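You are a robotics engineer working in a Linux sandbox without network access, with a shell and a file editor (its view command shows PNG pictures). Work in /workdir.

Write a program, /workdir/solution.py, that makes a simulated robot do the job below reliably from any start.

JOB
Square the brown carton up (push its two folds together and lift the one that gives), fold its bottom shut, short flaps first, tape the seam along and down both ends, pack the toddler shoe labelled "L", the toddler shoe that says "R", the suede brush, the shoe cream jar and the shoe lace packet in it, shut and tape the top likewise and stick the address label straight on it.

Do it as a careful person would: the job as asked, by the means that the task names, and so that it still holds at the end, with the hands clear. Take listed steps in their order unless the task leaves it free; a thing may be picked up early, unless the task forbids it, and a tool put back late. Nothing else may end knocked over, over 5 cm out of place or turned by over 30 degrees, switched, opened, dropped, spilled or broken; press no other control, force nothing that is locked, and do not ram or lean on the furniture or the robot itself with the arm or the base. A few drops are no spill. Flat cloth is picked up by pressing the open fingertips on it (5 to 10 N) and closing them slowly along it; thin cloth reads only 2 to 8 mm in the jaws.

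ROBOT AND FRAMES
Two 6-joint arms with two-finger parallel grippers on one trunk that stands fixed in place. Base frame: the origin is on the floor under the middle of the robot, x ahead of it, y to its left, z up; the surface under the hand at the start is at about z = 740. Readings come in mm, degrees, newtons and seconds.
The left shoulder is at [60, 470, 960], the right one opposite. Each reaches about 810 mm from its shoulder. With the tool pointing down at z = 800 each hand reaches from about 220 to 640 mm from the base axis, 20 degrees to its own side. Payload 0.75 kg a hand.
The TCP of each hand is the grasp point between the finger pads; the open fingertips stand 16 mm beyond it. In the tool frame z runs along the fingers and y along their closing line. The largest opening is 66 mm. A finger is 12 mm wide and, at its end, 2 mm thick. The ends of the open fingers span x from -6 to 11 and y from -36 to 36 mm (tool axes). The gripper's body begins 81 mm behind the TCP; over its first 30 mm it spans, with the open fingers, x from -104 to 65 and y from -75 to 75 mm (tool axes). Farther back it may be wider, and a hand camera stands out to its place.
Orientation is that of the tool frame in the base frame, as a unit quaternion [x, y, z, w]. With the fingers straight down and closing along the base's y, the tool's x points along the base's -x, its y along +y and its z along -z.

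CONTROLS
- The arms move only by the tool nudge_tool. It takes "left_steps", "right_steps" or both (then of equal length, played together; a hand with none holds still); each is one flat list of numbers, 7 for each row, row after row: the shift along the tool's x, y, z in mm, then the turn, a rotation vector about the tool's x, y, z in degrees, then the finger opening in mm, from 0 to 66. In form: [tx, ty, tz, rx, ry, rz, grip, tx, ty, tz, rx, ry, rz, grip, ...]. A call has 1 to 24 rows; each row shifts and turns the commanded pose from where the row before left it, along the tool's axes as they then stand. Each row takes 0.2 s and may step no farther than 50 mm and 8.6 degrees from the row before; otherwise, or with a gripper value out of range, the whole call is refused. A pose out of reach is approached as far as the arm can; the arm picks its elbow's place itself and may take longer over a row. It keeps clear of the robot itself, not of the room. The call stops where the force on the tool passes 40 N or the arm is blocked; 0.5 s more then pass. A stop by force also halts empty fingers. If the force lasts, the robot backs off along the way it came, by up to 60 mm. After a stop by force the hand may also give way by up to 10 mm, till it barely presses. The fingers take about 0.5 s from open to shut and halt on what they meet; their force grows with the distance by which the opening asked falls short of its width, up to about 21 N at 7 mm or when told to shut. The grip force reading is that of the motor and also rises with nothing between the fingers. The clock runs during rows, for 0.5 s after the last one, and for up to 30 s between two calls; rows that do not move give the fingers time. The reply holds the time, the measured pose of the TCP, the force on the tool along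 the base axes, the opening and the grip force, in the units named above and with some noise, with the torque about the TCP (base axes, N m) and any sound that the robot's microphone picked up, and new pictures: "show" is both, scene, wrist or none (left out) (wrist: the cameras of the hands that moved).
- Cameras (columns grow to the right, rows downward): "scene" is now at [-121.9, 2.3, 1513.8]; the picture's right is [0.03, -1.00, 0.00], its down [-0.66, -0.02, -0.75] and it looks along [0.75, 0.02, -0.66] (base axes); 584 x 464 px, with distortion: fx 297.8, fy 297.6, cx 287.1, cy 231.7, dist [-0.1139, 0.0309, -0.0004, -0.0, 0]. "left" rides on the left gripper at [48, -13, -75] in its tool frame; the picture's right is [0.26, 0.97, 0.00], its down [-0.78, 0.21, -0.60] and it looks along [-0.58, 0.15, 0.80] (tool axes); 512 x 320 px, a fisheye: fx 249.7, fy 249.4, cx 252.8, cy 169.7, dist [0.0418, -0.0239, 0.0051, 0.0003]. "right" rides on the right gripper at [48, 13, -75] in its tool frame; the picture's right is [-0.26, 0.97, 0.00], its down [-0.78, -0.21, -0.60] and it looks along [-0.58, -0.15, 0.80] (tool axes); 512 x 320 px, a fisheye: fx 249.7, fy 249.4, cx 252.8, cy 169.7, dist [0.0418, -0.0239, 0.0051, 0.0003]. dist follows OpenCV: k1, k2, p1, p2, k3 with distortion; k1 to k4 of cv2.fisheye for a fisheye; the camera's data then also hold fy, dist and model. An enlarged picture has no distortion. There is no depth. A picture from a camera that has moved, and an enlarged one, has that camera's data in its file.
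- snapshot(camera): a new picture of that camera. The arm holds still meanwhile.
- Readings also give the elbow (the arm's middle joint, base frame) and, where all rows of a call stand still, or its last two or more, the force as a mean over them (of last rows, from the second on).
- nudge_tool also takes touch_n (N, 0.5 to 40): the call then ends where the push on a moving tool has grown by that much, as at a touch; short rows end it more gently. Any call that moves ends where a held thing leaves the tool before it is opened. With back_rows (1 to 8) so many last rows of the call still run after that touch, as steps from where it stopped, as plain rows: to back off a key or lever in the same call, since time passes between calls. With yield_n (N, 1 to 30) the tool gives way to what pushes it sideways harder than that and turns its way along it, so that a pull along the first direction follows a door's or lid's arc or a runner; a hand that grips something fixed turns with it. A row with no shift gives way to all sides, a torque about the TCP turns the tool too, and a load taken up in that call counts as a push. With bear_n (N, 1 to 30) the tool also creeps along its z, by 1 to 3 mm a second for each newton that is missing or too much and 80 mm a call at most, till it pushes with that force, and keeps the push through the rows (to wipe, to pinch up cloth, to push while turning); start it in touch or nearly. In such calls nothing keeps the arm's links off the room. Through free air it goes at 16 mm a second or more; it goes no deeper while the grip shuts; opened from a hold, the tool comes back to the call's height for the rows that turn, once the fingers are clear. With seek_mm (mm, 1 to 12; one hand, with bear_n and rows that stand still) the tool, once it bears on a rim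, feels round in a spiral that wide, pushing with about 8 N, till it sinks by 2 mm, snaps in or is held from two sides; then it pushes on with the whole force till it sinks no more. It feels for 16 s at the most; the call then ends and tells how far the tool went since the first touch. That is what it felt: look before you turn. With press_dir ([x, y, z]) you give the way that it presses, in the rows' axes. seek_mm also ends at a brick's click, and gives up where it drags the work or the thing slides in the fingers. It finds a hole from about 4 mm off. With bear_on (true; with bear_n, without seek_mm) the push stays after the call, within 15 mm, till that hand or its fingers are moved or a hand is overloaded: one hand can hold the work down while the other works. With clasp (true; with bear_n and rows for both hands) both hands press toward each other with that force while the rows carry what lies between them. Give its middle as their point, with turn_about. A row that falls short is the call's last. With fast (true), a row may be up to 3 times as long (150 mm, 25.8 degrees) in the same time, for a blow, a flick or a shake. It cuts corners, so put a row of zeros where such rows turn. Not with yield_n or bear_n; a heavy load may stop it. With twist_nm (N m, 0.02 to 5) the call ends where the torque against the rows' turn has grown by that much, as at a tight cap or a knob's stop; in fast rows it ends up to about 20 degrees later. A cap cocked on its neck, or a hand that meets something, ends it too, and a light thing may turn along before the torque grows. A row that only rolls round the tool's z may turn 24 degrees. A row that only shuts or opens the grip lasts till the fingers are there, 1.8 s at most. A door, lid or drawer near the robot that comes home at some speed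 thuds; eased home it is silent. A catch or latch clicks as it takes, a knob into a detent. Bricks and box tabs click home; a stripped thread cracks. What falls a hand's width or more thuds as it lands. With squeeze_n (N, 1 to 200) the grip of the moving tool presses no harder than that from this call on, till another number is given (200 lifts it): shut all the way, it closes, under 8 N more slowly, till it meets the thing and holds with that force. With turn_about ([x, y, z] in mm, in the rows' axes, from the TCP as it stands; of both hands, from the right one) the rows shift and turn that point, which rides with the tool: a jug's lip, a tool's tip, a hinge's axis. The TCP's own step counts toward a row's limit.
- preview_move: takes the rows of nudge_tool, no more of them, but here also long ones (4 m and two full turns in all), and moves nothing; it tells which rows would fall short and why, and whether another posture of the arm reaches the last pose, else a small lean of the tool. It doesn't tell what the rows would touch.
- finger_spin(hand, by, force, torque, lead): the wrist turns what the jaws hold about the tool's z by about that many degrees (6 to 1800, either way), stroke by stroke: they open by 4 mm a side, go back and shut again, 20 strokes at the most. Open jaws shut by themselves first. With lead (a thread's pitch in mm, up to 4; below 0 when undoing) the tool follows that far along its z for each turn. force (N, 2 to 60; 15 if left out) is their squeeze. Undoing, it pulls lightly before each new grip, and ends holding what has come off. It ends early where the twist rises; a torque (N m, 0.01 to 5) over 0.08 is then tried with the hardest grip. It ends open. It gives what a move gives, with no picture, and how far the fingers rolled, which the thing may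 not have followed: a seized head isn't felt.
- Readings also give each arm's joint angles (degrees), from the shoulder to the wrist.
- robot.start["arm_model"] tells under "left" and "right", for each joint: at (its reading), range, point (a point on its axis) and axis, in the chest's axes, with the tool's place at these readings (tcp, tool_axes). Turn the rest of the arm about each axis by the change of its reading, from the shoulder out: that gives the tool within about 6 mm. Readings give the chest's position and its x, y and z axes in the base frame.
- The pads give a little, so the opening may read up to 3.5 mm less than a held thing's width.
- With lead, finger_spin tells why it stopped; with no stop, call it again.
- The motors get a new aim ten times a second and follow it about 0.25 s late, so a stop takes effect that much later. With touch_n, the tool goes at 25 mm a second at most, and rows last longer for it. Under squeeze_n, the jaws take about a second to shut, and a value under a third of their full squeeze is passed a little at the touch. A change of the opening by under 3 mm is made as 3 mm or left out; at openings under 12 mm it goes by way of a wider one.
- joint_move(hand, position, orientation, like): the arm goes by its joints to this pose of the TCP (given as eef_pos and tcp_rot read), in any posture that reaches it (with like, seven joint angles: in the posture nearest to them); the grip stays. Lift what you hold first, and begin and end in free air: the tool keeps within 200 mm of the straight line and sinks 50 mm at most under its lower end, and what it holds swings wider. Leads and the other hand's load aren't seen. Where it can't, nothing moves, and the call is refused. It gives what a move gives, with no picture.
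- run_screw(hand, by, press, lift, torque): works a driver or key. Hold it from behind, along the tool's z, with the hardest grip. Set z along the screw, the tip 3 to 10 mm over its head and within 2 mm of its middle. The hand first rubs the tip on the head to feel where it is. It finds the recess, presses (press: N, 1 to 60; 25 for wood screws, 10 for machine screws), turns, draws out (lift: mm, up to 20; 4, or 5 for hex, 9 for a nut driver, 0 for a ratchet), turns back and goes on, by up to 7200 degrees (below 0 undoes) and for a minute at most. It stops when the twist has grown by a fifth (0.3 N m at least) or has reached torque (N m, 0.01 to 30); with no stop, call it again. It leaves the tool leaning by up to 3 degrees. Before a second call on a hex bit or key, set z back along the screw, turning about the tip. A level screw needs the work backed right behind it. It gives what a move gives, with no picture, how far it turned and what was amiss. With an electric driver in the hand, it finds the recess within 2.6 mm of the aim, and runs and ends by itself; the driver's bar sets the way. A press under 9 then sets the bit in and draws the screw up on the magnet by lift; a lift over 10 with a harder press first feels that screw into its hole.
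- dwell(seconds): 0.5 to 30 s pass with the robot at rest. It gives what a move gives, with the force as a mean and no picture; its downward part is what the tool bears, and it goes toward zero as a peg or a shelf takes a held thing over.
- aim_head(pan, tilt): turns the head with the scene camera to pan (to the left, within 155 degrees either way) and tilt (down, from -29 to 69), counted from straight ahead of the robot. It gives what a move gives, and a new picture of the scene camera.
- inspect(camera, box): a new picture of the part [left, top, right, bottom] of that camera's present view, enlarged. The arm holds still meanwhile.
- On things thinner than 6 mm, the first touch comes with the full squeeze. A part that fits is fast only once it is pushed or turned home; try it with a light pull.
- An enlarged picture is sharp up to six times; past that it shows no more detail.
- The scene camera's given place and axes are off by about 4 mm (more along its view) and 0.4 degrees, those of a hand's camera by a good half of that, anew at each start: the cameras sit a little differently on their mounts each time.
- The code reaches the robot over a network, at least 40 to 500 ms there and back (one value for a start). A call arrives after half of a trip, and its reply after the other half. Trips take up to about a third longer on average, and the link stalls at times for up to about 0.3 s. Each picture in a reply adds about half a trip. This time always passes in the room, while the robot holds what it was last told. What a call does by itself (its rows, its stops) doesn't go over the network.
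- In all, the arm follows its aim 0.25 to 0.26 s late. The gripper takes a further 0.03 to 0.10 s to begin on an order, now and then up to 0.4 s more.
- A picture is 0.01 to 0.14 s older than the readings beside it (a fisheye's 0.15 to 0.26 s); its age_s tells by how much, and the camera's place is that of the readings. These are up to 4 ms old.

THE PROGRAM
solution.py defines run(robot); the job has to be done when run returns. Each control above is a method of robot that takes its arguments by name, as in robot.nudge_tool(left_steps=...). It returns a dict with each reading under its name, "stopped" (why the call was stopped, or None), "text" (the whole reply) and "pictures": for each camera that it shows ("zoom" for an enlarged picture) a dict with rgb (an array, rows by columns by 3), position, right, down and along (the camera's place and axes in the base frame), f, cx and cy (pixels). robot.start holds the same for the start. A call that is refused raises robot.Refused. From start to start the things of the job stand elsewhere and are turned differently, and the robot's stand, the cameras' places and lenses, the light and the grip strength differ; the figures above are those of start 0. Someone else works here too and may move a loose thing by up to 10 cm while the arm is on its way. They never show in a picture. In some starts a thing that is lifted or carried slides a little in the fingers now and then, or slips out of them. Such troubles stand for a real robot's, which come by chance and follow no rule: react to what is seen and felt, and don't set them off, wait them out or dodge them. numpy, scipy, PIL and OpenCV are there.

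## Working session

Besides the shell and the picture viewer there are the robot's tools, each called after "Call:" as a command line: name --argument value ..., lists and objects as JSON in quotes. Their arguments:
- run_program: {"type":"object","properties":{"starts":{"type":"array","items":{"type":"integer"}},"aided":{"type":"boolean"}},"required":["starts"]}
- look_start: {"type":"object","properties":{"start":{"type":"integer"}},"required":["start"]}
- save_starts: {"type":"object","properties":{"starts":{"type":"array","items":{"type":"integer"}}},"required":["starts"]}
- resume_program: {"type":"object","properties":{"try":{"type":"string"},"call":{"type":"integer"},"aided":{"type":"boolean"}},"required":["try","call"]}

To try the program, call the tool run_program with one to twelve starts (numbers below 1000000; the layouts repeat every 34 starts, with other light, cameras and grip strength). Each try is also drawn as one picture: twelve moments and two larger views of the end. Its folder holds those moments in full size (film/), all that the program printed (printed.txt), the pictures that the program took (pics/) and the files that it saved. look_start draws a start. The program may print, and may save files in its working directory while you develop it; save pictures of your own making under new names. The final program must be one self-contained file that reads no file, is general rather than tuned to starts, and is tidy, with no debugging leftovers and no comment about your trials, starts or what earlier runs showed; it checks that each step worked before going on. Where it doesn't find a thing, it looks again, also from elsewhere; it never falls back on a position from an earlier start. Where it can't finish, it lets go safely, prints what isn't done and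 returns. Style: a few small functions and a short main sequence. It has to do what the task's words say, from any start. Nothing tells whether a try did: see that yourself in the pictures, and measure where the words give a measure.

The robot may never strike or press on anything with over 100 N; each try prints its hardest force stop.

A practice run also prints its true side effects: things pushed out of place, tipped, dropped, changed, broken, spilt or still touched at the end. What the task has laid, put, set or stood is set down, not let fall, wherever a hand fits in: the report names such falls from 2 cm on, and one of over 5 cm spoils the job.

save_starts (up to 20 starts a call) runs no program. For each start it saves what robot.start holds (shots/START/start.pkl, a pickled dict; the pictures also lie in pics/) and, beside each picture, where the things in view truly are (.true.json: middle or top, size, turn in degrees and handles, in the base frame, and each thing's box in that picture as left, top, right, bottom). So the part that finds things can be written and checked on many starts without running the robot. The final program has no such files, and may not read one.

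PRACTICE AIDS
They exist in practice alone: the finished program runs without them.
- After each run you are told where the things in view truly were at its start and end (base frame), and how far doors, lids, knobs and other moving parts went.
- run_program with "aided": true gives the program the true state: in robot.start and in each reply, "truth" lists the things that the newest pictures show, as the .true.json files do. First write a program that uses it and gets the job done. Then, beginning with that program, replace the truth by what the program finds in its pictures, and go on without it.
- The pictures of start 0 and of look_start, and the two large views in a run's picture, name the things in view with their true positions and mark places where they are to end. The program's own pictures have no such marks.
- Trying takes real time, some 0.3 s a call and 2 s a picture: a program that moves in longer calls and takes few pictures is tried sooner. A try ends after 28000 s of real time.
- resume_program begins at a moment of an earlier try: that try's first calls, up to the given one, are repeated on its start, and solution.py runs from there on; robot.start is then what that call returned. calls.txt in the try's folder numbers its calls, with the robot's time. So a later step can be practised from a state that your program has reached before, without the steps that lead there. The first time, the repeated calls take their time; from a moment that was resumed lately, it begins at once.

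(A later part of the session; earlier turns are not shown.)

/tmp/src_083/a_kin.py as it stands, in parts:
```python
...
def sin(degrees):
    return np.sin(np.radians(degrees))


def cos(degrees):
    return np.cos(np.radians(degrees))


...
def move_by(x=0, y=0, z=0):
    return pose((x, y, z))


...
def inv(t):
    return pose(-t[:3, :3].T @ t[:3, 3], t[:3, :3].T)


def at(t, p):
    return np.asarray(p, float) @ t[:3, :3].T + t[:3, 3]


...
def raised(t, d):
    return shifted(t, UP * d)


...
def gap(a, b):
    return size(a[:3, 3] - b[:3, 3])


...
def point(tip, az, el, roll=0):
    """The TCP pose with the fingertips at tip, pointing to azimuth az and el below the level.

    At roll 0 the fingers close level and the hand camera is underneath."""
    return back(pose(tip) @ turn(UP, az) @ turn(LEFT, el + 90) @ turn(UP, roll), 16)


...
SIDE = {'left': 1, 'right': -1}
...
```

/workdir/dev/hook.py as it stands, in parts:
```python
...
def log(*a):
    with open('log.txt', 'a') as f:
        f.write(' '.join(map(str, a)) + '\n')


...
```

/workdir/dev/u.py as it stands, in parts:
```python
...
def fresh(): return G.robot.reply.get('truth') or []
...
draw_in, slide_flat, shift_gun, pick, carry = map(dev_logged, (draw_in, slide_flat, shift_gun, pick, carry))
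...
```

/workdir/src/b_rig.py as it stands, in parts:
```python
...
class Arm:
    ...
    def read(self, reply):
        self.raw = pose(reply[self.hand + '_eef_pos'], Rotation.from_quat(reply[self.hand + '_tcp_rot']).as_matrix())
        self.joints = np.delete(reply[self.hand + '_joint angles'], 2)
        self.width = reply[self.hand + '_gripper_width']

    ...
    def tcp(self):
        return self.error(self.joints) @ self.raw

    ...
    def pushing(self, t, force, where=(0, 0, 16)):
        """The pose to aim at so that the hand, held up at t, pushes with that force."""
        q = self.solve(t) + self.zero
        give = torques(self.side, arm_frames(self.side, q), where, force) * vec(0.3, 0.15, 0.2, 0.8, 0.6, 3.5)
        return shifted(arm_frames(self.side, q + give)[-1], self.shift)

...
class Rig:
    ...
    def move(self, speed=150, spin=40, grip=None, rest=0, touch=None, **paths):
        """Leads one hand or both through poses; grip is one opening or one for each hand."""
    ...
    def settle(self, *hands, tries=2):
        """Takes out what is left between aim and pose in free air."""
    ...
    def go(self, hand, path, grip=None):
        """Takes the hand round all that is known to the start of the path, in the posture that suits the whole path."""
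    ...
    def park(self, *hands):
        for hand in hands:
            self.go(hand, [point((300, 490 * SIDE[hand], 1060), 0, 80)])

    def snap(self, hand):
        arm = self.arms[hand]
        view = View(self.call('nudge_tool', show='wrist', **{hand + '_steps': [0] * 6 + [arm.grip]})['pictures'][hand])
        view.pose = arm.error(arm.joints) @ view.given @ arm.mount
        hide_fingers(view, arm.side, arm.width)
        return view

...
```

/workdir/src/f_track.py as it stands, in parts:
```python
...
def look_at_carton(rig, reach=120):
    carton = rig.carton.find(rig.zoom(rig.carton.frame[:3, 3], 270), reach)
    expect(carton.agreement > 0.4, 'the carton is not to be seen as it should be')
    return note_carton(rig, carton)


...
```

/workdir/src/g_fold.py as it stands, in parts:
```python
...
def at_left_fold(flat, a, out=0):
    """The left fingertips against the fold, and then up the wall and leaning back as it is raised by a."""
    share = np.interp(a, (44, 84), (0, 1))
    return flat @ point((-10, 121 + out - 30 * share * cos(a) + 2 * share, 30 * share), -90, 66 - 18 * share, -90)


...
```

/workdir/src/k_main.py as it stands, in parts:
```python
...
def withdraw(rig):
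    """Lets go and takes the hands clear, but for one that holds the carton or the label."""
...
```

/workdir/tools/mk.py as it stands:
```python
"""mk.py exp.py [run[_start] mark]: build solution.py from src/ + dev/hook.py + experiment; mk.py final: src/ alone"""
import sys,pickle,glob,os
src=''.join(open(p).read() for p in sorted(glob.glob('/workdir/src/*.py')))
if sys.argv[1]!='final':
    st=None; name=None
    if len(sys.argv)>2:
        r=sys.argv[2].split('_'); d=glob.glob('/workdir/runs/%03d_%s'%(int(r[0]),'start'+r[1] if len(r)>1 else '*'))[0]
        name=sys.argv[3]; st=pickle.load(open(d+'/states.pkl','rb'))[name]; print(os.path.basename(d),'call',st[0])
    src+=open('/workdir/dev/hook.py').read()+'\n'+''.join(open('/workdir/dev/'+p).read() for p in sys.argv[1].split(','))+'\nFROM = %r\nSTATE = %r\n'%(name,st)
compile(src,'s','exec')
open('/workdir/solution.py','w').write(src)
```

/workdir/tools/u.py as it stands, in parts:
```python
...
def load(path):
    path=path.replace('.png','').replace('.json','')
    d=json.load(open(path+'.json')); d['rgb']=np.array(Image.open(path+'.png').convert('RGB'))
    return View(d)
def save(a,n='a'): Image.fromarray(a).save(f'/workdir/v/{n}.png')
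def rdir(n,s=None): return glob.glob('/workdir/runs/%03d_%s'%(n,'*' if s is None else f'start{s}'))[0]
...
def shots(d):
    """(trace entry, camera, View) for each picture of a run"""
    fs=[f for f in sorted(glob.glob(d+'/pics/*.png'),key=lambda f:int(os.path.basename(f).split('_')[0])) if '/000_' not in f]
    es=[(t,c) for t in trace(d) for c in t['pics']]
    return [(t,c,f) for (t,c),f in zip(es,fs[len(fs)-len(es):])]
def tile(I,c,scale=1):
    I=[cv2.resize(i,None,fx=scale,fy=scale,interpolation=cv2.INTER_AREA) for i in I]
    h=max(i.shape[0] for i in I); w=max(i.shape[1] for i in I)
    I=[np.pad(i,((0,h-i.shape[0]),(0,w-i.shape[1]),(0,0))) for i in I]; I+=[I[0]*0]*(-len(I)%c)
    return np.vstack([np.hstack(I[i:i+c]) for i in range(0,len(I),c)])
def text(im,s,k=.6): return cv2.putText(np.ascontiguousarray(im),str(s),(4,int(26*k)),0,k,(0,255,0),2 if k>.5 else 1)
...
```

Call:
run_program --starts '[63,51,52,61]' --aided true

```text
start 63: the program ran to its end; ended at 258 s after 189 calls; force stops 0; side effects: none; picture: runs/089_start63/film.png
truly, at the start (base frame, mm): toddler shoe middle [348.0, 482.0, 762.0], turned -11.0 degrees; brown carton inside top [380.0, 196.0, 828.0], turned -85.0 degrees; toddler shoe middle [586.0, 264.0, 762.0], turned 94.0 degrees; suede brush middle [485.0, 428.0, 754.0], turned 140.0 degrees; shoe cream jar middle [406.0, 583.0, 759.0], turned 140.0 degrees; shoe lace packet middle [600.0, 451.0, 751.0], turned 154.0 degrees; address label middle [394.0, -378.0, 815.0], turned -116.0 degrees; brown carton back bottom flap middle [347.0, 23.0, 752.0], turned to 0.0 degrees (shut 90.0, open 0.0); brown carton back wall middle [440.0, 31.0, 752.0], turned to 178.0 degrees (shut 90.0, open 0.0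); brown carton front bottom flap middle [331.0, 192.0, 742.0], turned to 0.0 degrees (shut 90.0, open 0.0); brown carton left bottom flap middle [332.0, 227.0, 749.0], turned to 0.0 degrees (shut 90.0, open 0.0); brown carton back top flap middle [534.0, 40.0, 752.0], turned to 0.0 degrees (shut 90.0, open 0.0); red tape gun middle [456.0, -154.0, 769.0], turned -1.0 degrees; brown carton left wall middle [421.0, 235.0, 749.0], turned to 2.0 degrees (shut 90.0, open 0.0); brown carton left top flap middle [511.0, 244.0, 749.0], turned to 0.0 degrees (shut 90.0, open 0.0)
truly, at the end (base frame, mm): brown carton middle [390.0, 216.0, 742.0], turned -90.0 degrees; toddler shoe middle [348.0, 482.0, 762.0], turned -11.0 degrees; brown carton inside top [345.0, 216.0, 828.0], turned -90.0 degrees; toddler shoe middle [586.0, 264.0, 762.0], turned 94.0 degrees; suede brush middle [485.0, 428.0, 754.0], turned 140.0 degrees; shoe cream jar middle [406.0, 583.0, 759.0], turned 140.0 degrees; shoe lace packet middle [600.0, 451.0, 751.0], turned 154.0 degrees; address label middle [394.0, -378.0, 815.0], turned -116.0 degrees; red tape gun middle [457.0, -168.0, 769.0], turned 0.0 degrees; brown carton left wall middle [390.0, 252.0, 756.0], turned to 7.0 degrees (shut 90.0, open 0.0); brown carton right wall middle [390.0, 12.0, 752.0], turned to 7.0 degrees (shut 90.0, open 0.0); brown carton back wall middle [390.0, 48.0, 766.0], turned to 173.0 degrees (shut 90.0, open 0.0); brown carton right bottom flap middle [301.0, 12.0, 753.0], turned to 0.6 degrees (shut 90.0, open 0.0); brown carton left bottom flap middle [300.0, 252.0, 756.0], turned to -0.2 degrees (shut 90.0, open 0.0); brown carton left top flap middle [480.0, 253.0, 756.0], turned to -0.1 degrees (shut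 90.0, open 0.0); brown carton right top flap middle [480.0, 12.0, 752.0], turned to 0.3 degrees (shut 90.0, open 0.0)
truly, parts that move: brown carton back bottom flap turns from 90 (shut) to 0 (open) degrees: 0 at the start, -0.5 to 0 on the way, -0.5 at the end; brown carton back wall turns from 90 (shut) to 0 (open) degrees: 178 at the start, 148.3 to 178 on the way, 173 at the end; brown carton front bottom flap turns from 90 (shut) to 0 (open) degrees: 0 at the start, 0 to 1.3 on the way, 0.3 at the end; brown carton left bottom flap turns from 90 (shut) to 0 (open) degrees: 0 at the start, -6.9 to 0 on the way, -0.2 at the end; brown carton back top flap turns from 90 (shut) to 0 (open) degrees: 0 at the start, -0.7 to 0 on the way, -0.7 at the end; brown carton left wall turns from 90 (shut) to 0 (open) degrees: 2 at the start, 2 to 31.7 on the way, 7 at the end; brown carton left top flap turns from 90 (shut) to 0 (open) degrees: 0 at the start, -0.1 to 0 on the way, -0.1 at the end; brown carton front top flap turns from 90 (shut) to 0 (open) degrees: 0 at the start, 0 to 0.2 on the way, 0.2 at the end

start 51: the program ran to its end; ended at 262 s after 187 calls; force stops 0; side effects: none; picture: runs/089_start51/film.png
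truly, at the start (base frame, mm): toddler shoe middle [472.0, 487.0, 762.0], turned -13.0 degrees; brown carton inside top [442.0, 161.0, 828.0], turned -83.0 degrees; toddler shoe middle [789.0, 498.0, 762.0], turned -165.0 degrees; suede brush middle [712.0, 224.0, 754.0], turned -114.0 degrees; shoe cream jar middle [647.0, 489.0, 759.0], turned 27.0 degrees; shoe lace packet middle [510.0, 348.0, 751.0], turned -4.0 degrees; address label middle [565.0, -377.0, 815.0], turned -82.0 degrees; brown carton back bottom flap middle [415.0, -13.0, 752.0], turned to 0.0 degrees (shut 90.0, open 0.0); brown carton front bottom flap middle [393.0, 155.0, 742.0], turned to 0.0 degrees (shut 90.0, open 0.0); brown carton back wall middle [508.0, -1.0, 752.0], turned to 178.0 degrees (shut 90.0, open 0.0); brown carton left bottom flap middle [393.0, 191.0, 749.0], turned to 0.0 degrees (shut 90.0, open 0.0); brown carton left wall middle [482.0, 202.0, 749.0], turned to 2.0 degrees (shut 90.0, open 0.0); brown carton back top flap middle [601.0, 10.0, 752.0], turned to 0.0 degrees (shut 90.0, open 0.0); brown carton front top flap middle [580.0, 179.0, 742.0], turned to 0.0 degrees (shut 90.0, open 0.0); brown carton left top flap middle [571.0, 213.0, 749.0], turned to 0.0 degrees (shut 90.0, open 0.0); red tape gun middle [587.0, -212.0, 769.0], turned -2.0 degrees
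truly, at the end (base frame, mm): brown carton middle [490.0, 149.0, 742.0], turned -89.0 degrees; toddler shoe middle [472.0, 487.0, 762.0], turned -13.0 degrees; brown carton inside top [446.0, 148.0, 828.0], turned -89.0 degrees; toddler shoe middle [789.0, 498.0, 762.0], turned -165.0 degrees; suede brush middle [712.0, 224.0, 754.0], turned -114.0 degrees; shoe cream jar middle [647.0, 489.0, 759.0], turned 27.0 degrees; shoe lace packet middle [509.0, 354.0, 751.0], turned -5.0 degrees; address label middle [565.0, -377.0, 815.0], turned -82.0 degrees; red tape gun middle [587.0, -212.0, 769.0], turned -2.0 degrees; brown carton right wall middle [495.0, -55.0, 753.0], turned to 7.5 degrees (shut 90.0, open 0.0); brown carton left wall middle [489.0, 185.0, 757.0], turned to 7.5 degrees (shut 90.0, open 0.0); brown carton back wall middle [494.0, -19.0, 768.0], turned to 172.5 degrees (shut 90.0, open 0.0); brown carton right bottom flap middle [405.0, -57.0, 753.0], turned to 0.1 degrees (shut 90.0, open 0.0); brown carton left bottom flap middle [399.0, 183.0, 757.0], turned to -0.1 degrees (shut 90.0, open 0.0); brown carton right top flap middle [585.0, -53.0, 753.0], turned to -0.0 degrees (shut 90.0, open 0.0); brown carton left top flap middle [579.0, 187.0, 757.0], turned to 0.0 degrees (shut 90.0, open 0.0)
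truly, parts that move: brown carton back bottom flap turns from 90 (shut) to 0 (open) degrees: 0 at the start, 0 to 0 on the way, 0 at the end; brown carton front bottom flap turns from 90 (shut) to 0 (open) degrees: 0 at the start, 0 to 0.6 on the way, 0.6 at the end; brown carton back wall turns from 90 (shut) to 0 (open) degrees: 178 at the start, 149.3 to 178 on the way, 172.5 at the end; brown carton left bottom flap turns from 90 (shut) to 0 (open) degrees: 0 at the start, -0.2 to 0 on the way, -0.1 at the end; brown carton left wall turns from 90 (shut) to 0 (open) degrees: 2 at the start, 2 to 30.7 on the way, 7.5 at the end; brown carton back top flap turns from 90 (shut) to 0 (open) degrees: 0 at the start, 0 to 0 on the way, 0 at the end; brown carton front top flap turns from 90 (shut) to 0 (open) degrees: 0 at the start, 0 to 0.2 on the way, 0.2 at the end; brown carton left top flap turns from 90 (shut) to 0 (open) degrees: 0 at the start, 0 to 0 on the way, 0 at the end

start 52: the program ran to its end; ended at 254 s after 168 calls; force stops 1, the hardest at 40 N; side effects: none; picture: runs/089_start52/film.png
truly, at the start (base frame, mm): toddler shoe middle [316.0, 316.0, 762.0], turned 21.0 degrees; brown carton inside top [400.0, 16.0, 828.0], turned -101.0 degrees; toddler shoe middle [344.0, 214.0, 762.0], turned -2.0 degrees; suede brush middle [655.0, 150.0, 754.0], turned 149.0 degrees; shoe cream jar middle [483.0, 209.0, 759.0], turned -144.0 degrees; shoe lace packet middle [584.0, 358.0, 751.0], turned 87.0 degrees; address label middle [444.0, -560.0, 815.0], turned -98.0 degrees; brown carton left bottom flap middle [362.0, 59.0, 749.0], turned to 0.0 degrees (shut 90.0, open 0.0); brown carton left wall middle [450.0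, 41.0, 749.0], turned to 2.0 degrees (shut 90.0, open 0.0); brown carton front bottom flap middle [351.0, 25.0, 742.0], turned to 0.0 degrees (shut 90.0, open 0.0); brown carton back bottom flap middle [318.0, -141.0, 752.0], turned to 0.0 degrees (shut 90.0, open 0.0); brown carton left top flap middle [538.0, 24.0, 749.0], turned to 0.0 degrees (shut 90.0, open 0.0); brown carton back wall middle [410.0, -160.0, 752.0], turned to 178.0 degrees (shut 90.0, open 0.0); brown carton front top flap middle [535.0, -12.0, 742.0], turned to 0.0 degrees (shut 90.0, open 0.0); brown carton back top flap middle [502.0, -178.0, 752.0], turned to 0.0 degrees (shut 90.0, open 0.0)
truly, at the end (base frame, mm): brown carton middle [394.0, -64.0, 742.0], turned -96.0 degrees; toddler shoe middle [316.0, 316.0, 762.0], turned 21.0 degrees; brown carton inside top [350.0, -59.0, 828.0], turned -96.0 degrees; toddler shoe middle [344.0, 214.0, 762.0], turned -2.0 degrees; suede brush middle [655.0, 150.0, 754.0], turned 149.0 degrees; shoe cream jar middle [483.0, 209.0, 759.0], turned -144.0 degrees; shoe lace packet middle [584.0, 358.0, 751.0], turned 87.0 degrees; address label middle [444.0, -560.0, 815.0], turned -98.0 degrees; red tape gun middle [422.0, -445.0, 769.0], turned 7.0 degrees; brown carton right wall middle [372.0, -268.0, 748.0], turned to 4.0 degrees (shut 90.0, open 0.0); brown carton left wall middle [398.0, -29.0, 752.0], turned to 4.0 degrees (shut 90.0, open 0.0); brown carton right bottom flap middle [283.0, -258.0, 748.0], turned to 0.7 degrees (shut 90.0, open 0.0); brown carton back wall middle [376.0, -233.0, 758.0], turned to 176.0 degrees (shut 90.0, open 0.0); brown carton left bottom flap middle [308.0, -19.0, 752.0], turned to -0.6 degrees (shut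 90.0, open 0.0); brown carton left top flap middle [487.0, -38.0, 752.0], turned to -0.1 degrees (shut 90.0, open 0.0); brown carton right top flap middle [462.0, -277.0, 748.0], turned to 0.8 degrees (shut 90.0, open 0.0)
truly, parts that move: brown carton left bottom flap turns from 90 (shut) to 0 (open) degrees: 0 at the start, -7.7 to 0 on the way, -0.6 at the end; brown carton left wall turns from 90 (shut) to 0 (open) degrees: 2 at the start, 2 to 27.3 on the way, 4 at the end; brown carton front bottom flap turns from 90 (shut) to 0 (open) degrees: 0 at the start, 0 to 1.1 on the way, 0.8 at the end; brown carton back bottom flap turns from 90 (shut) to 0 (open) degrees: 0 at the start, -7.6 to 0.1 on the way, -0.6 at the end; brown carton left top flap turns from 90 (shut) to 0 (open) degrees: 0 at the start, -0.1 to 0.2 on the way, -0.1 at the end; brown carton back wall turns from 90 (shut) to 0 (open) degrees: 178 at the start, 152.7 to 178 on the way, 176 at the end; brown carton front top flap turns from 90 (shut) to 0 (open) degrees: 0 at the start, 0 to 0.4 on the way, 0.4 at the end; brown carton back top flap turns from 90 (shut) to 0 (open) degrees: 0 at the start, -1.7 to 0 on the way, -0.5 at the end

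start 61: the program ran to its end; ended at 266 s after 193 calls; force stops 0; side effects: none; picture: runs/089_start61/film.png
truly, at the start (base frame, mm): brown carton middle [290.0, 147.0, 742.0], turned -79.0 degrees; toddler shoe middle [334.0, 442.0, 762.0], turned 8.0 degrees; brown carton inside top [246.0, 138.0, 828.0], turned -79.0 degrees; toddler shoe middle [390.0, 352.0, 762.0], turned 10.0 degrees; suede brush middle [433.0, 541.0, 754.0], turned -50.0 degrees; shoe cream jar middle [568.0, 262.0, 759.0], turned 17.0 degrees; shoe lace packet middle [618.0, 420.0, 751.0], turned 128.0 degrees; address label middle [556.0, -433.0, 815.0], turned -81.0 degrees; brown carton back wall middle [323.0, -20.0, 752.0], turned to 178.0 degrees (shut 90.0, open 0.0); brown carton back bottom flap middle [231.0, -38.0, 752.0], turned to 0.0 degrees (shut 90.0, open 0.0); brown carton back top flap middle [415.0, -1.0, 752.0], turned to 0.0 degrees (shut 90.0, open 0.0); brown carton front bottom flap middle [198.0, 129.0, 742.0], turned to 0.0 degrees (shut 90.0, open 0.0); brown carton left wall middle [283.0, 181.0, 749.0], turned to 2.0 degrees (shut 90.0, open 0.0); brown carton left bottom flap middle [195.0, 164.0, 749.0], turned to 0.0 degrees (shut 90.0, open 0.0); brown carton front top flap middle [382.0, 165.0, 742.0], turned to 0.0 degrees (shut 90.0, open 0.0); brown carton left top flap middle [371.0, 199.0, 749.0], turned to 0.0 degrees (shut 90.0, open 0.0)
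truly, at the end (base frame, mm): brown carton middle [427.0, 123.0, 742.0], turned -79.0 degrees; toddler shoe middle [334.0, 442.0, 762.0], turned 8.0 degrees; brown carton inside top [383.0, 114.0, 828.0], turned -79.0 degrees; toddler shoe middle [391.0, 351.0, 762.0], turned 10.0 degrees; suede brush middle [433.0, 541.0, 754.0], turned -50.0 degrees; shoe cream jar middle [568.0, 262.0, 759.0], turned 17.0 degrees; shoe lace packet middle [618.0, 420.0, 751.0], turned 128.0 degrees; address label middle [556.0, -433.0, 815.0], turned -81.0 degrees; red tape gun middle [392.0, -283.0, 769.0], turned -10.0 degrees; brown carton right wall middle [464.0, -79.0, 751.0], turned to 6.5 degrees (shut 90.0, open 0.0); brown carton left wall middle [420.0, 158.0, 755.0], turned to 6.5 degrees (shut 90.0, open 0.0); brown carton left bottom flap middle [332.0, 141.0, 755.0], turned to 0.1 degrees (shut 90.0, open 0.0); brown carton back wall middle [458.0, -43.0, 765.0], turned to 173.5 degrees (shut 90.0, open 0.0); brown carton right bottom flap middle [376.0, -95.0, 751.0], turned to 0.1 degrees (shut 90.0, open 0.0); brown carton right top flap middle [553.0, -62.0, 751.0], turned to 0.1 degrees (shut 90.0, open 0.0); brown carton left top flap middle [509.0, 174.0, 755.0], turned to 0.1 degrees (shut 90.0, open 0.0)
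truly, parts that move: brown carton back wall turns from 90 (shut) to 0 (open) degrees: 178 at the start, 149.2 to 178 on the way, 173.5 at the end; brown carton back bottom flap turns from 90 (shut) to 0 (open) degrees: 0 at the start, 0 to 0.1 on the way, 0.1 at the end; brown carton back top flap turns from 90 (shut) to 0 (open) degrees: 0 at the start, -0.9 to 0 on the way, -0.8 at the end; brown carton front bottom flap turns from 90 (shut) to 0 (open) degrees: 0 at the start, 0 to 0.3 on the way, 0.3 at the end; brown carton left wall turns from 90 (shut) to 0 (open) degrees: 2 at the start, 2 to 30.8 on the way, 6.5 at the end; brown carton left bottom flap turns from 90 (shut) to 0 (open) degrees: 0 at the start, 0 to 0.1 on the way, 0.1 at the end; brown carton front top flap turns from 90 (shut) to 0 (open) degrees: 0 at the start, 0 to 0.1 on the way, 0.1 at the end; brown carton left top flap turns from 90 (shut) to 0 (open) degrees: 0 at the start, 0 to 0.1 on the way, 0.1 at the end
```

```bash
cd /workdir && for d in runs/089_*; do echo $d; grep "  X" $d/log.txt | sed 's/  */ /g; s/\[ /[/g'; done
```

```text
runs/089_start51
 X 5 64 16 66 #53 [120 2 -289 7] el 64 2 [119 3 -288 31] 10 [120 3 -269 88] 31
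 X 5 74 22 66 #72 [118 4 -289 2] el 74 3 [118 4 -286 33] 14 [116 3 -264 86] 25
 X 5 64 22 73 #91 [120 1 -289 6] el 64 2 [119 2 -288 35] 12 [123 2 -268 87] 30
 X 5 64 22 58 #110 [115 2 -279 13] el 63 12 [111 3 -271 43] 23 [114 3 -260 86] 22
 X 5 64 22 66 #129 [117 4 -277 13] el 63 12 [114 5 -271 40] 22 [117 4 -260 87] 20
 X 2 64 22 66 #148 [116 4 -278 13] el 63 12 [112 5 -272 43] 23 [116 4 -260 88] 20
 X 8 64 22 66 #167 [114 2 -277 22] el 62 15 [112 4 -271 44] 24 [115 3 -260 89] 22
 X 5 56 22 66 #186 [110 3 -270 15] el 54 15 [107 5 -268 39] 20 [115 4 -259 84] 17
runs/089_start52
 X 5 64 22 73 #53 [121 1 -285 3] el 64 2 [120 2 -286 31] 2 [122 1 -267 87] 2
 X 5 56 22 66 #64 [101 3 -275 12] el 55 2 stopped in row 5 (right hand): the held thing left the tool;
 X 2 64 22 66 #83 [117 3 -280 15] el 63 2 [112 4 -284 38] 2 [117 1 -262 93] 2
 X (5, 64, 22, 58) stopped in row 4 (right hand): the force on the tool passed its limit at 40 N (t
 X 8 64 22 66 #115 [119 3 -286 11] el 64 3 [118 4 -286 31] 10 [122 -1 -267 88] 27
 X 5 64 16 66 #133 [112 4 -280 7] el 63 9 [108 5 -279 33] 18 [117 0 -262 87] 15
 X 5 64 22 66 #150 [111 4 -280 10] el 63 11 [107 7 -277 37] 21 [116 2 -262 88] 15
 X 5 74 22 66 #167 [120 3 -284 6] el 74 4 [118 5 -283 34] 14 [119 1 -264 87] 22
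runs/089_start61
 X 5 64 22 66 #64 [104 8 -251 26] el 62 2 [102 11 -252 57] 2 [116 6 -257 105] 2
 X 5 64 16 66 #83 [109 7 -263 13] el 63 2 [107 9 -262 43] 2 [115 8 -257 93] 2
 X 5 64 22 58 #102 [118 4 -289 4] el 64 2 [117 5 -289 31] 2 [123 2 -278 88] 2
 X 8 64 22 66 #119 [105 7 -253 13] el 62 2 [104 9 -253 40] 2 [117 4 -257 88] 2
 X 5 74 22 66 #138 [118 3 -289 6] el 74 2 [117 4 -288 33] 12 [120 2 -269 87] 30
 X 5 64 22 73 #157 [117 4 -290 7] el 64 2 [116 5 -289 37] 13 [121 2 -268 89] 31
 X 5 56 22 66 #174 [111 5 -270 10] el 55 13 [109 6 -265 38] 20 [117 4 -258 88] 17
 X 2 64 22 66 #192 [116 4 -279 6] el 63 9 [112 6 -274 41] 22 [118 3 -261 87] 20
runs/089_start63
 X 5 64 22 58 #62 [121 2 -286 8] el 64 2 [120 2 -286 32] 10 [122 2 -268 85] 29
 X 5 64 22 73 #81 [118 2 -275 14] el 62 12 [112 3 -272 39] 22 [117 3 -262 86] 17
 X 5 74 22 66 #98 [122 2 -285 5] el 74 2 [121 3 -284 30] 11 [122 3 -265 86] 32
 X 2 64 22 66 #115 [122 2 -283 3] el 63 4 [113 4 -272 41] 22 [118 3 -262 87] 18
 X 8 64 22 66 #134 [117 2 -275 16] el 63 13 [112 3 -272 40] 22 [117 2 -262 84] 18
 X 5 64 22 66 #153 [106 12 -269 13] el 62 7 [104 14 -267 37] 5 [115 12 -261 85] 2
 X 5 64 16 66 #172 [121 3 -287 6] el 64 2 [121 3 -286 33] 11 [123 3 -268 86] 30
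 X 5 56 22 66 #188 [111 3 -270 16] el 54 16 [107 4 -269 38] 18 [117 3 -261 87] 17
```

```bash
cd /workdir && cat src/f_carton.py src/f_track.py; sed -n 1,116p src/c_view.py
```

```text
# ---------------------------------------------------------------- the carton

LYING = move_by(z=88.5) @ turn(LEFT, -90)
ON_FLAPS, UPRIGHT, LID = 137, 52, 54
FAR, NEAR, STARTED = 270, 90, 42


def hinge(wall, angle):
    """The frame of an upper flap, x out of its outer face and z along it; a wall is named by the way it faces."""
    return turn(UP, wall) @ pose((120, 0, 47) if wall % 180 else (85, 0, 50.5)) @ turn(LEFT, -angle)


def on_flap(wall, angle, up, along=0, off=5):
    return at(hinge(wall, angle), (off, along, up))


def panels(frame, upper, lower, shear=0):
    """Each wall with its two flaps, as boxes; the frame is the carton's middle, with x across the seam and y along it."""
    parts = []
    for wall, high, low in zip((0, 90, 180, 270), upper, lower):
        out, half, length = (120, 85, 82.5) if wall % 180 else (85, 120, 86.4)
        pivot = move_by(y=120 * sin(wall))
        side = frame @ (pivot @ turn(UP, shear) @ inv(pivot) if wall % 180 else move_by(y=85 * sin(shear) * cos(wall)))
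        parts.append(box(side @ turn(UP, wall), (out, -half - 2, -50.5), (out + 3.5, half + 2, 50.5)))
        for flap in (hinge(wall, high), turn(UP, wall) @ turn(AHEAD, 180) @ turn(UP, -wall) @ hinge(wall, low)):
            parts.append(box(side @ flap, (0, 2.8 - half, 0), (3.5, half - 2.8, length)))
    return parts


def corners(boxes, step=999):
    return np.vstack([at(frame, shell(-half, half, step)) for frame, half in boxes])


def flaps(right=0, near=0, left=0, far=0):
    return vec(left, near, right, far)


SHUT, LOOSE = flaps(90, 90, 90, 90), flaps(47, 85, 47, 85)


def cardness(view):
    return cv2.GaussianBlur(view.colour((18, 52), 0.18, 0.1, 0.2), (0, 0), 0.8)


def covered(eye, points, boxes, beyond=-5):
    """Which of the points, carried that far along their rays, lie behind one of the boxes."""
    frames, halves = map(np.array, zip(*boxes))
    start = ((eye - frames[:, None, :3, 3]) @ frames[:, :3, :3])
    far = np.linalg.norm(points - eye, axis=1)
    ray = ((points - eye) / far[:, None]) @ frames[:, :3, :3] + 1e-9
    ends = np.sort([(s * (halves[:, None] - 0.3) - start) / ray for s in (1, -1)], axis=0)
    return ((ends[0].max(2) < ends[1].min(2)) & (ends[0].max(2) < far + beyond)).any(0)


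def free_edges(view, boxes, depth):
    """The points in sight on the panels' outlines that have nothing within depth behind them, those beside them, and their panels."""
    outlines = [silhouette(view, corners([part]), 10) for part in boxes]
    on, out, along = (np.vstack(part) for part in zip(*((on, *outer) for on, outer in outlines)))
    owner, eye = np.repeat(range(len(boxes)), [len(on) for on, _ in outlines]), view.pose[:3, 3]
    across = np.cross(along - on, on - eye)
    across *= np.sign((across * (out - on)).sum(1, keepdims=True)) / np.linalg.norm(across, axis=1, keepdims=True)
    free = ~covered(eye, on, boxes) & ~covered(eye, on + 4 * across, boxes, depth) & np.isfinite(view.sample(view.hidden * 1.0, view.project(on)))
    return on[free], (out[free], along[free]), owner[free]


class Carton:
    """Where the squared carton is on the table, which way up, and how its walls and flaps stand."""

    def __init__(self, place, attitude, upper, lower):
        self.place, self.attitude, self.upper, self.lower = place, attitude, upper, lower
        self.shear, self.bend = -1.0, np.zeros(4)

    @property
    def frame(self):
        return self.place @ self.attitude

    def boxes(self, z=np.zeros(8)):
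        frame = self.place @ move_by(*z[:2] * 20) @ turn(UP, z[2] * 8) @ self.attitude
        return panels(frame, self.upper + self.bend + 3 * z[4:], self.lower, self.shear + 3 * z[3])

    def solid(self):
        """Its panels and the room between them, with a margin."""
        return self.boxes() + [box(self.frame, (-94, -129, -54 - 86 * cos(max(self.lower))), (94, 129, 54 + 86 * cos(max(self.upper))))]

    def match(self, view, image, reach, depth):
        """Moves it so that its free edges lie on those of the image, and gives the share of them that do."""
        boxes = self.boxes()
        on, outer, owner = free_edges(view, boxes, depth)
        own = np.einsum('nij,nj->ni', np.array([inv(frame) for frame, _ in boxes])[owner], np.c_[on, np.ones(len(on))])
        edges = find_edges(view, image, on, outer, reach, 0.1, either=depth < 99)
        residual = lambda z: misfit(view, np.einsum('nij,nj->ni', np.array([f for f, _ in self.boxes(z)])[owner, :3], own), edges)
        scale = view.f[0] / gap(view.pose, self.frame)
        z = improve(residual, np.zeros(8), scale * reach / 1.5, rounds=2)
        share = (np.abs(residual(z)) < 2.5 * scale).sum() / max(len(on), 40)
        self.place = self.place @ move_by(*z[:2] * 20) @ turn(UP, z[2] * 8)
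        self.shear, self.bend = self.shear + 3 * z[3], self.bend + 3 * z[4:]
        return share

    def fitted(self, view, brown, light, start):
        """A copy that is fitted to the view from that place on, with how well its edges agree: 1 at best."""
        fit = copy(self)
        fit.place, fit.bend = start, np.zeros(4)
        for reach in (16, 12, 8):
            fit.match(view, brown, reach, 999)
        inner = [fit.match(view, light, reach, 12) for reach in (8, 5, 3, 2)][-1]
        fit.agreement = (inner + copy(fit).match(view, brown, 4, 999)) / 2
        return fit

    def find(self, view, reach):
        """The carton as the view shows it, within reach of where it was."""
        brown, (x, y) = cardness(view), self.place[:2, 3]
        light = np.log(cv2.GaussianBlur(view.rgb[..., 0] + np.float32(25), (0, 0), 1)) + brown / 2
        shape = [at(inv(self.place), corners([part])) for part in self.boxes()]
        turns = yaw_of(self.place) + np.arange(-reach // 12, reach // 12 + 1) * 3
        likely = likely_places(view, brown, shape, (x - reach, x + reach, y - reach, y + reach), turns, 5)[0][1]
        fits = []
        for start in (likely, self.place, likely @ turn(UP, 7), likely @ turn(UP, -7)):
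            if not fits or fits[-1].agreement < 0.7:
                fits.append(self.fitted(view, brown, light, start))
        return max(fits, key=lambda fit: fit.agreement)


# ---------------------------------------------------------------- keeping track of what is where

WANTED = {'left': ('shoe', 'other shoe', 'brush', 'jar', 'packet'), 'right': ('gun', 'label')}
AREAS = {'left': (250, 850, 0, 650), 'right': (280, 720, -650, -80)}
LOOKOUTS = (470, 470), (560, 250), (680, 420), (340, 300), (620, 100)
SURE = {'shoe': 0.25, 'brush': 0.38, 'packet': 0.25, 'jar': 0.3, 'gun': 0.13, 'label': 0.35}


def kind_of(name):
    return name.split()[-1]


def note(rig, name, place=None):
    """Keeps where a thing lies; without a place, forgets it."""
    rig.places.pop(name, None), rig.blocks.pop(name, None)
    if place is not None:
        rig.places[name] = place
        rig.blocks[name] = (gun_boxes(raised(place, GUN_HIGH)) if name == 'gun' else
                            [box(place, (-57, -52, 0), (90, 52, 78))] if name == 'label' else [thing_box(kind_of(name), place)])


def sightings(rig, view, kind, window):
    """The poses of things of that kind on the table; what is in the carton or drawn on the leaflet does not count."""
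    view.hide(corners(rig.carton.boxes()))
    view.hide(at(rig.leaflet, shell((10, -205, 10), (60, 205, 290), 999)))
    return [place for sure, place in find(view, kind, window) if sure > SURE[kind]]


def take_stock(rig, view, names, window):
    """Notes each thing seen under the name of the nearest one known."""
    for kind in dict.fromkeys(map(kind_of, names)):
        free = [name for name in names if kind_of(name) == kind]
        for place in sightings(rig, view, kind, window)[:len(free)]:
            name = min(free, key=lambda name: gap(rig.places[name], place) if name in rig.places else 40)
            free.remove(name)
            note(rig, name, place)


def viewpoint(side, target, far):
    """A pose with room to spare from which the hand's camera sees the target."""
    views = (looking(side, target, far, 0, el, roll) for el in (70, 55, 40) for roll in (140, 90, 0))
    return max(views, key=lambda t: min(room(side, [t]), 12))


def look_round(rig, hand):
    """Looks for the things on that side with the scene camera, and for those still missing with the hand's camera."""
    side, window = SIDE[hand], AREAS[hand]
    names = [name for name in WANTED[hand] if name not in rig.packed]
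    missing = lambda: [name for name in names if name not in rig.places]
    take_stock(rig, rig.zoom(vec(np.mean(window[:2]), np.mean(window[2:]), TABLE + 30), 300), names, window)
    for x, y in LOOKOUTS:
        if missing():
            with suppress(Trouble):
                rig.go(hand, [viewpoint(side, vec(x, y * side, TABLE), 340)])
                take_stock(rig, rig.snap(hand), names, window)
    expect(not missing(), f'not to be found: {", ".join(missing())}')


def look_closely(rig, hand, name):
    """The pose of a thing as the hand's camera sees it, which has to be about where it was."""
    was = rig.places[name]
    x, y = was[:2, 3]
    place = min(sightings(rig, rig.snap(hand), kind_of(name), (x - 120, x + 120, y - 120, y + 120)), key=lambda t: gap(t, was), default=None)
    note(rig, name, place)
    expect(place is not None and gap(place, was) < 35, f'the {name} is not where it was')
    return place


def look_at(rig, hand, name):
    """Takes the hand's camera to a thing, after looking round for it if need be, and gives its pose."""
    if name not in rig.places:
        look_round(rig, hand)
    middle = at(rig.places[name], np.vstack(SHAPES[kind_of(name)]).mean(0))
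    rig.go(hand, [viewpoint(SIDE[hand], middle, 250 if name == 'gun' else 200)], grip=66)
    return look_closely(rig, hand, name)


def note_carton(rig, carton):
    rig.carton, rig.blocks['carton'] = carton, carton.solid()
    return carton


def look_at_carton(rig, reach=120):
    carton = rig.carton.find(rig.zoom(rig.carton.frame[:3, 3], 270), reach)
    expect(carton.agreement > 0.4, 'the carton is not to be seen as it should be')
    return note_carton(rig, carton)


def unmoved(rig):
    """Checks, with the hands on their way, that the carton has stayed where it was."""
    now = rig.carton.find(rig.zoom(rig.carton.frame[:3, 3], 270), 120)
    if now.agreement > 0.5 and gap(now.frame, rig.carton.frame) > 15:
        note_carton(rig, now)
        raise Trouble('the carton has been moved')


def confirm(rig, expected, otherwise):
    """Checks that the carton has gone from its last state to the expected one."""
    view = rig.zoom(expected.frame[:3, 3], 250)
    before, expected = rig.carton.find(view, 60), expected.find(view, 60)
    done = expected.agreement > max(before.agreement - 0.04, 0.4)
    if done or before.agreement > 0.4:
        note_carton(rig, expected if done else before)
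    expect(done, otherwise)


def confirm_flaps(rig, upper, otherwise):
    expected = copy(rig.carton)
    expected.upper = upper
    confirm(rig, expected, otherwise)


# ---------------------------------------------------------------- pictures

class View:
    """A picture with its camera's model."""

    def __init__(self, picture):
        self.rgb = np.ascontiguousarray(picture['rgb'])
        self.f, self.c = vec(picture['f'], picture.get('fy', picture['f'])), vec(picture['cx'], picture['cy'])
        self.fisheye, self.dist = picture.get('model') == 'fisheye', vec(*picture.get('dist', np.zeros(5)))
        axes = Rotation.from_matrix(np.c_[picture['right'], picture['down'], picture['along']]).as_matrix()
        self.pose = self.given = pose(picture['position'], axes)
        self.hidden = np.zeros(self.rgb.shape[:2], np.uint8)

    def hide(self, points):
        """Marks what lies behind the hull of these points as not seen."""
        points = points[at(inv(self.pose), points)[:, 2] > 5]
        if len(points) > 2:
            cv2.fillConvexPoly(self.hidden, cv2.convexHull(self.project(points).clip(-9999, 9999).astype(np.int32)), 1)

    def sample(self, image, pixels):
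        """The image's values at these pixels; NaN where it shows nothing of the scene."""
        u, v = np.moveaxis(pixels, -1, 0)
        seen = map_coordinates(self.hidden, [v, u], order=0, cval=1) == 0
        return np.where(seen, map_coordinates(image, [v, u], order=1), np.nan)

    def project(self, points):
        p, k = at(inv(self.pose), np.atleast_2d(points)), self.dist
        if self.fisheye:
            r = np.hypot(p[:, 0], p[:, 1]) + 1e-9
            a = np.arctan2(r, p[:, 2])
            xy = p[:, :2] * (a * np.polyval([*k[3::-1], 1], np.minimum(a, 1.5) ** 2) / r)[:, None]
        else:
            x, y = (p[:, :2] / np.maximum(p[:, 2:], 1e-3)).T
            r2 = np.minimum(x * x + y * y, 4)
            g = np.polyval([k[4], k[1], k[0], 1], r2)
            xy = np.c_[x * g + 2 * k[2] * x * y + k[3] * (r2 + 2 * x * x), y * g + k[2] * (r2 + 2 * y * y) + 2 * k[3] * x * y]
        return xy * self.f + self.c

    def flat(self, image, frame, xs, ys):
        """An image of this view as it falls on the xy plane of frame: rows follow xs and columns ys."""
        gx, gy = np.meshgrid(xs, ys, indexing='ij')
        u, v = self.project(at(frame, np.c_[gx.ravel(), gy.ravel(), np.zeros(gx.size)])).astype(np.float32).T
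        return cv2.remap(image, u.reshape(gx.shape), v.reshape(gx.shape), cv2.INTER_LINEAR)

    def colour(self, hues, saturation, value, ramp=1e-3):
        """Where the hue (-60 to 300) lies in that range and saturation and value (0 to 1) are at least those."""
        h, s, v = cv2.split(cv2.cvtColor(cv2.GaussianBlur(self.rgb, (0, 0), 0.7).astype(np.float32) / 255, cv2.COLOR_RGB2HSV))
        h = (h + 60) % 360 - 60
        return np.clip((s - saturation) / ramp, 0, 1) * ((h >= hues[0]) & (h <= hues[1]) & (v >= value))


def likely_places(view, image, shape, window, yaws, step=4):
    """Poses within the window (x from, to, y from, to) where the image fills the shape's outline and not a ring round it, best first."""
    body = np.vstack(shape)
    level = move_by(z=TABLE + (body[:, 2].min() + body[:, 2].max()) / 2)
    eye = at(inv(level), view.pose[:3, 3]) - (np.mean(window[:2]), np.mean(window[2:]), 0)
    far = np.linalg.norm(body[:, :2], axis=1).max()
    ring = max(3, int(far / 7 / step))
    n = int((far + np.ptp(body[:, 2])) / step) + ring
    xs, ys = (np.arange(low - n * step, high + n * step, step) for low, high in (window[:2], window[2:]))
    plan = view.flat(np.where(view.hidden, 0, image - 0.2).astype(np.float32), level, xs, ys)
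    found = []
    for yaw in yaws:
        inside = np.zeros((2 * n + 1, 2 * n + 1), np.float32)
        for part in shape:
            rays = at(inv(level) @ spot(0, 0, yaw), part) - eye
            shadow = eye - rays * eye[2] / rays[:, 2:]
            cv2.fillConvexPoly(inside, cv2.convexHull((16 * (shadow[:, 1::-1] / step + n)).astype(np.int32)), 1, shift=4)
        round_it = cv2.dilate(inside, None, iterations=ring) - inside
        score = cv2.matchTemplate(plan, inside / inside.sum() - round_it / round_it.sum(), cv2.TM_CCORR)
        for _ in range(4):
            i, j = np.unravel_index(score.argmax(), score.shape)
            found.append((float(score[i, j]), spot(xs[i + n], ys[j + n], yaw)))
            cv2.circle(score, (int(j), int(i)), int(far / step), -1, -1)
    places = []
    for score, t in sorted(found, key=lambda f: -f[0]):
        if all(gap(t, other) > 0.7 * far for _, other in places):
            places.append((score, t))
    return places


def find_edges(view, image, points, outer, reach, least, either=False):
    """Searches from the points toward the outer points and back, within reach mm, for where the image falls off most, or changes either way.

    Gives the pixels found, the directions across the edge, and which of the points have an edge."""
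    pixels = view.project(points)
    across = view.project(outer[0]) - pixels
    along = view.project(outer[1]) - pixels
    normal = along[:, ::-1] * (1, -1) / np.linalg.norm(along, axis=1, keepdims=True)
    normal *= np.sign((normal * across).sum(1, keepdims=True))
    reach = np.maximum(reach * view.f[0] / np.linalg.norm(points - view.pose[:3, 3], axis=1), 1.5)[:, None]
    s = np.arange(-reach.max() - 2, reach.max() + 2.1, 0.5)
    profile = view.sample(image, pixels[:, None] + s[:, None] * normal[:, None])
    s, fall = s[2:-2], np.nan_to_num(profile[:, :-4] - profile[:, 4:])
    fall = abs(fall) if either else fall
    peak = (fall * np.clip(1 - 0.5 * (s / reach) ** 2, 0, None) * (abs(s) <= reach)).argmax(1)
    best = fall[np.arange(len(peak)), peak]
    weight = np.clip(fall - 0.6 * best[:, None], 0, None) * (abs(s - s[peak][:, None]) < 2.2) + 1e-9
    return pixels + normal * ((weight * s).sum(1) / weight.sum(1))[:, None], normal, best > least


def misfit(view, points, edges):
    pixels, normal, found = edges
    return ((view.project(points) - pixels) * normal).sum(1)[found]


def improve(residual, z, noise, rounds=3):
    """Robust least squares from z on, for parameters that are scaled to be about 0 +- 1 beforehand."""
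    for _ in range(rounds):
        r = residual(z)
        slope = np.array([(residual(z + 0.01 * d) - r) / 0.01 for d in np.eye(len(z))]).reshape(len(z), -1)
        weighted = slope / (noise ** 2 + 2 * r ** 2)
        z = z - np.linalg.solve(weighted @ slope.T + np.eye(len(z)), weighted @ r + z)
    return z
```

```bash
cd /workdir && python3 - <<'E'
exec(open('/workdir/tools/u.py').read())
I=[]
for s,ns in ((52,(48,50,52)),(51,(48,50,52)),(61,(97,99,101))):
    S=[(e,f) for e,c,f in shots(rdir(89,s)) if c=='right' and e['n']>=ns[0]-1][:3]
    for e,f in S: I.append(text(load(f).rgb,f"{s} {e['n']}"))
save(tile(I,3,.8))
E
```

```text
(no output)
```

View /workdir/v/a.png

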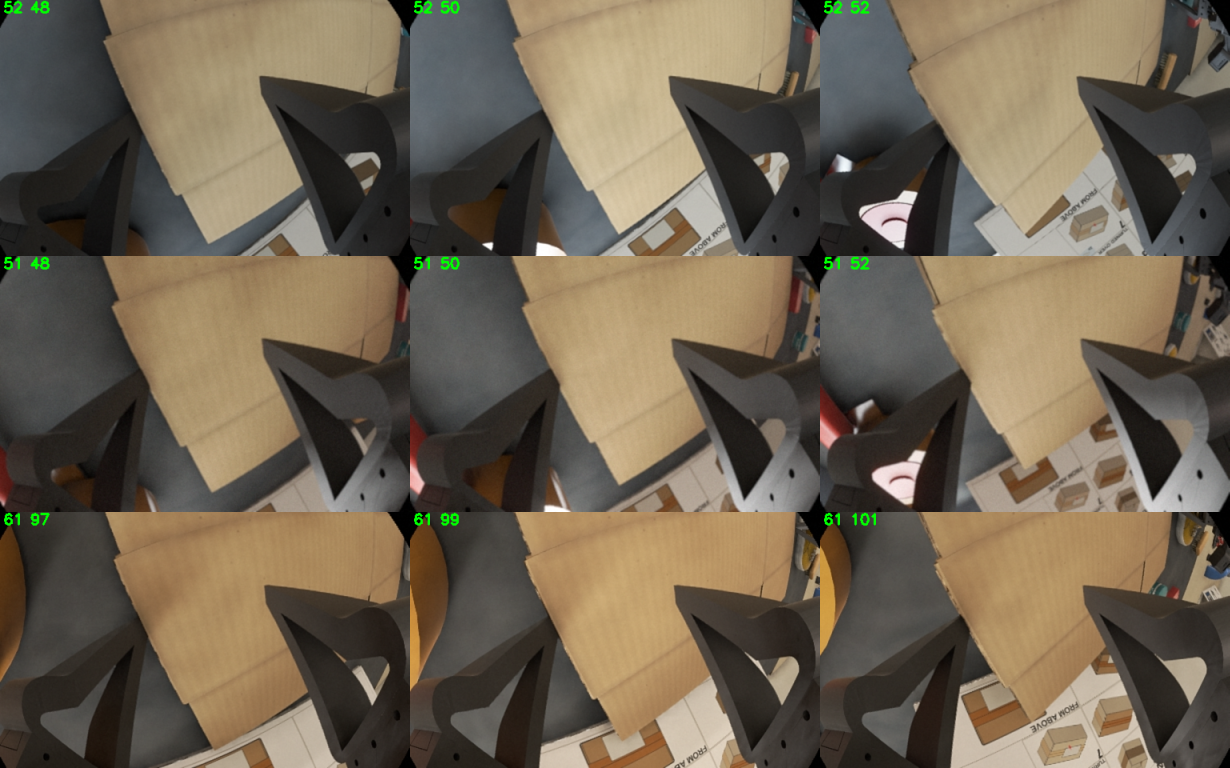

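```bash
cd /workdir && cat > dev/x10.py <<'E'
UNTIL = 'square'
SETS = [(z, zl) for z in (3, 5, 7, 9, 11) for zl in (0, 3.5)]
def theta(g, hand='right'):
    g.snap(hand); T = {t['name'][13:]: t for t in fresh() if t['name'].startswith('brown carton')}
    th = [t['now'] if n != 'back wall' else 180 - t['now'] for n, t in T.items() if n.endswith('wall')]
    return '%.1f' % th[0] if th else '?', T
def trial(rig, flat, zr, zl, force=20):
    lf = lambda flat, a, out=0: at_left_fold(flat, a, out)
    def rf(flat, a, out=0):
        tip = (-10, -118 - 170 * cos(a) - 5.5 * sin(a) - out, max(168 * sin(a) - 4, zr))
        return flat @ point(tip, 90 - 40 * sin(a), 74 - 19 * sin(a), 90 - 40 * sin(a)) @ move_by(y=30)
    left, right, inward, flat = rig.left, rig.right, flat[:3, 1], flat @ move_by(y=9)
    angles = [0, 4, 8, 12]
    rig.go('left', [raised(lf(flat, 0), 80)] + [lf(flat, a) for a in angles], grip=0)
    rig.go('right', [raised(rf(flat, 0, 13), 80)] + [rf(flat, a) for a in angles + [60, 90]], grip=60)
    on_table = lambda h: {'left': raised(lf(flat, 0), h), 'right': raised(rf(flat, 0, 28), h - zr)}
    rig.move(**on_table(15))
    rig.settle(*SIDE)
    rig.move(speed=35, rest=1, **on_table(-3))
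    felt = {arm: arm.tcp[2, 3] - arm.aim[2, 3] - 3.5 for arm in (left, right)}
    tips = lambda: np.r_[at(inv(flat), at(left.tcp, (0, 0, 16)))[1:], at(inv(flat), at(right.tcp, (0, -30, 16)))[1:]].round().astype(int)
    out = ['felt %.1f %.1f' % (felt[left], felt[right])]
    rig.move(left=raised(lf(flat, 0), felt[left] + zl), right=[raised(rf(flat, 0, o), felt[right]) for o in (26, 17)], speed=25, rest=1)
    high = felt[right] + right.aim[2, 3] - right.tcp[2, 3]
    out += [tips(), theta(rig)[0]]
    rig.move(right=[raised(rf(flat, 0, o), high) for o in (13, 5)], speed=25, rest=1)
    out += ['touch', tips()]
    rig.move(right=raised(rf(flat, 0, -7), high), speed=25, rest=1)
    squeeze = inward * np.interp(angles, (10, 24, 48), (force, 7, 1.5))[:, None]
    stop = [left.pushing(raised(lf(flat, a), felt[left] + zl), -f) for a, f in zip(angles, squeeze)]
    arc = [right.pushing(raised(rf(flat, a), high), f) for a, f in zip(angles, squeeze)]
    try:
        rig.move(left=stop[0], right=arc[0], speed=25)
        out += ['sq', tips()]
        rig.move(left=stop[1:4], right=arc[1:4], speed=35)
        out += [tips(), theta(rig)[0]]
        rig.move(left=[stop[3], lf(flat, 0, 2)], right=[rf(flat, 6, 0), rf(flat, 0, 13)], speed=50)
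    except Trouble as t:
        out += [str(t)[:60]]
    log('  X', zr, zl, *out)
    rig.move(left=[lf(flat, 0, 10), raised(lf(flat, 0, 40), 120)], right=[rf(flat, 0, 25), raised(rf(flat, 0, 60), 120)])
def lift_fold(rig, flat, force):
    home = flat
    for n in np.random.default_rng(int(flat[1, 3] * 10) % 1000).permutation(len(SETS)):
        rig.park(*SIDE); flat = look_at_carton(rig).place
        if gap(flat, home) > 25: slide_flat(rig, flat, home); rig.park(*SIDE); flat = look_at_carton(rig).place
        try: trial(rig, flat, *SETS[n])
        except Trouble as t: log('  X', SETS[n], str(t)[:80]); withdraw(rig)
E
python3 tools/mk.py u.py,x10.py
```

```text
(no output)
```

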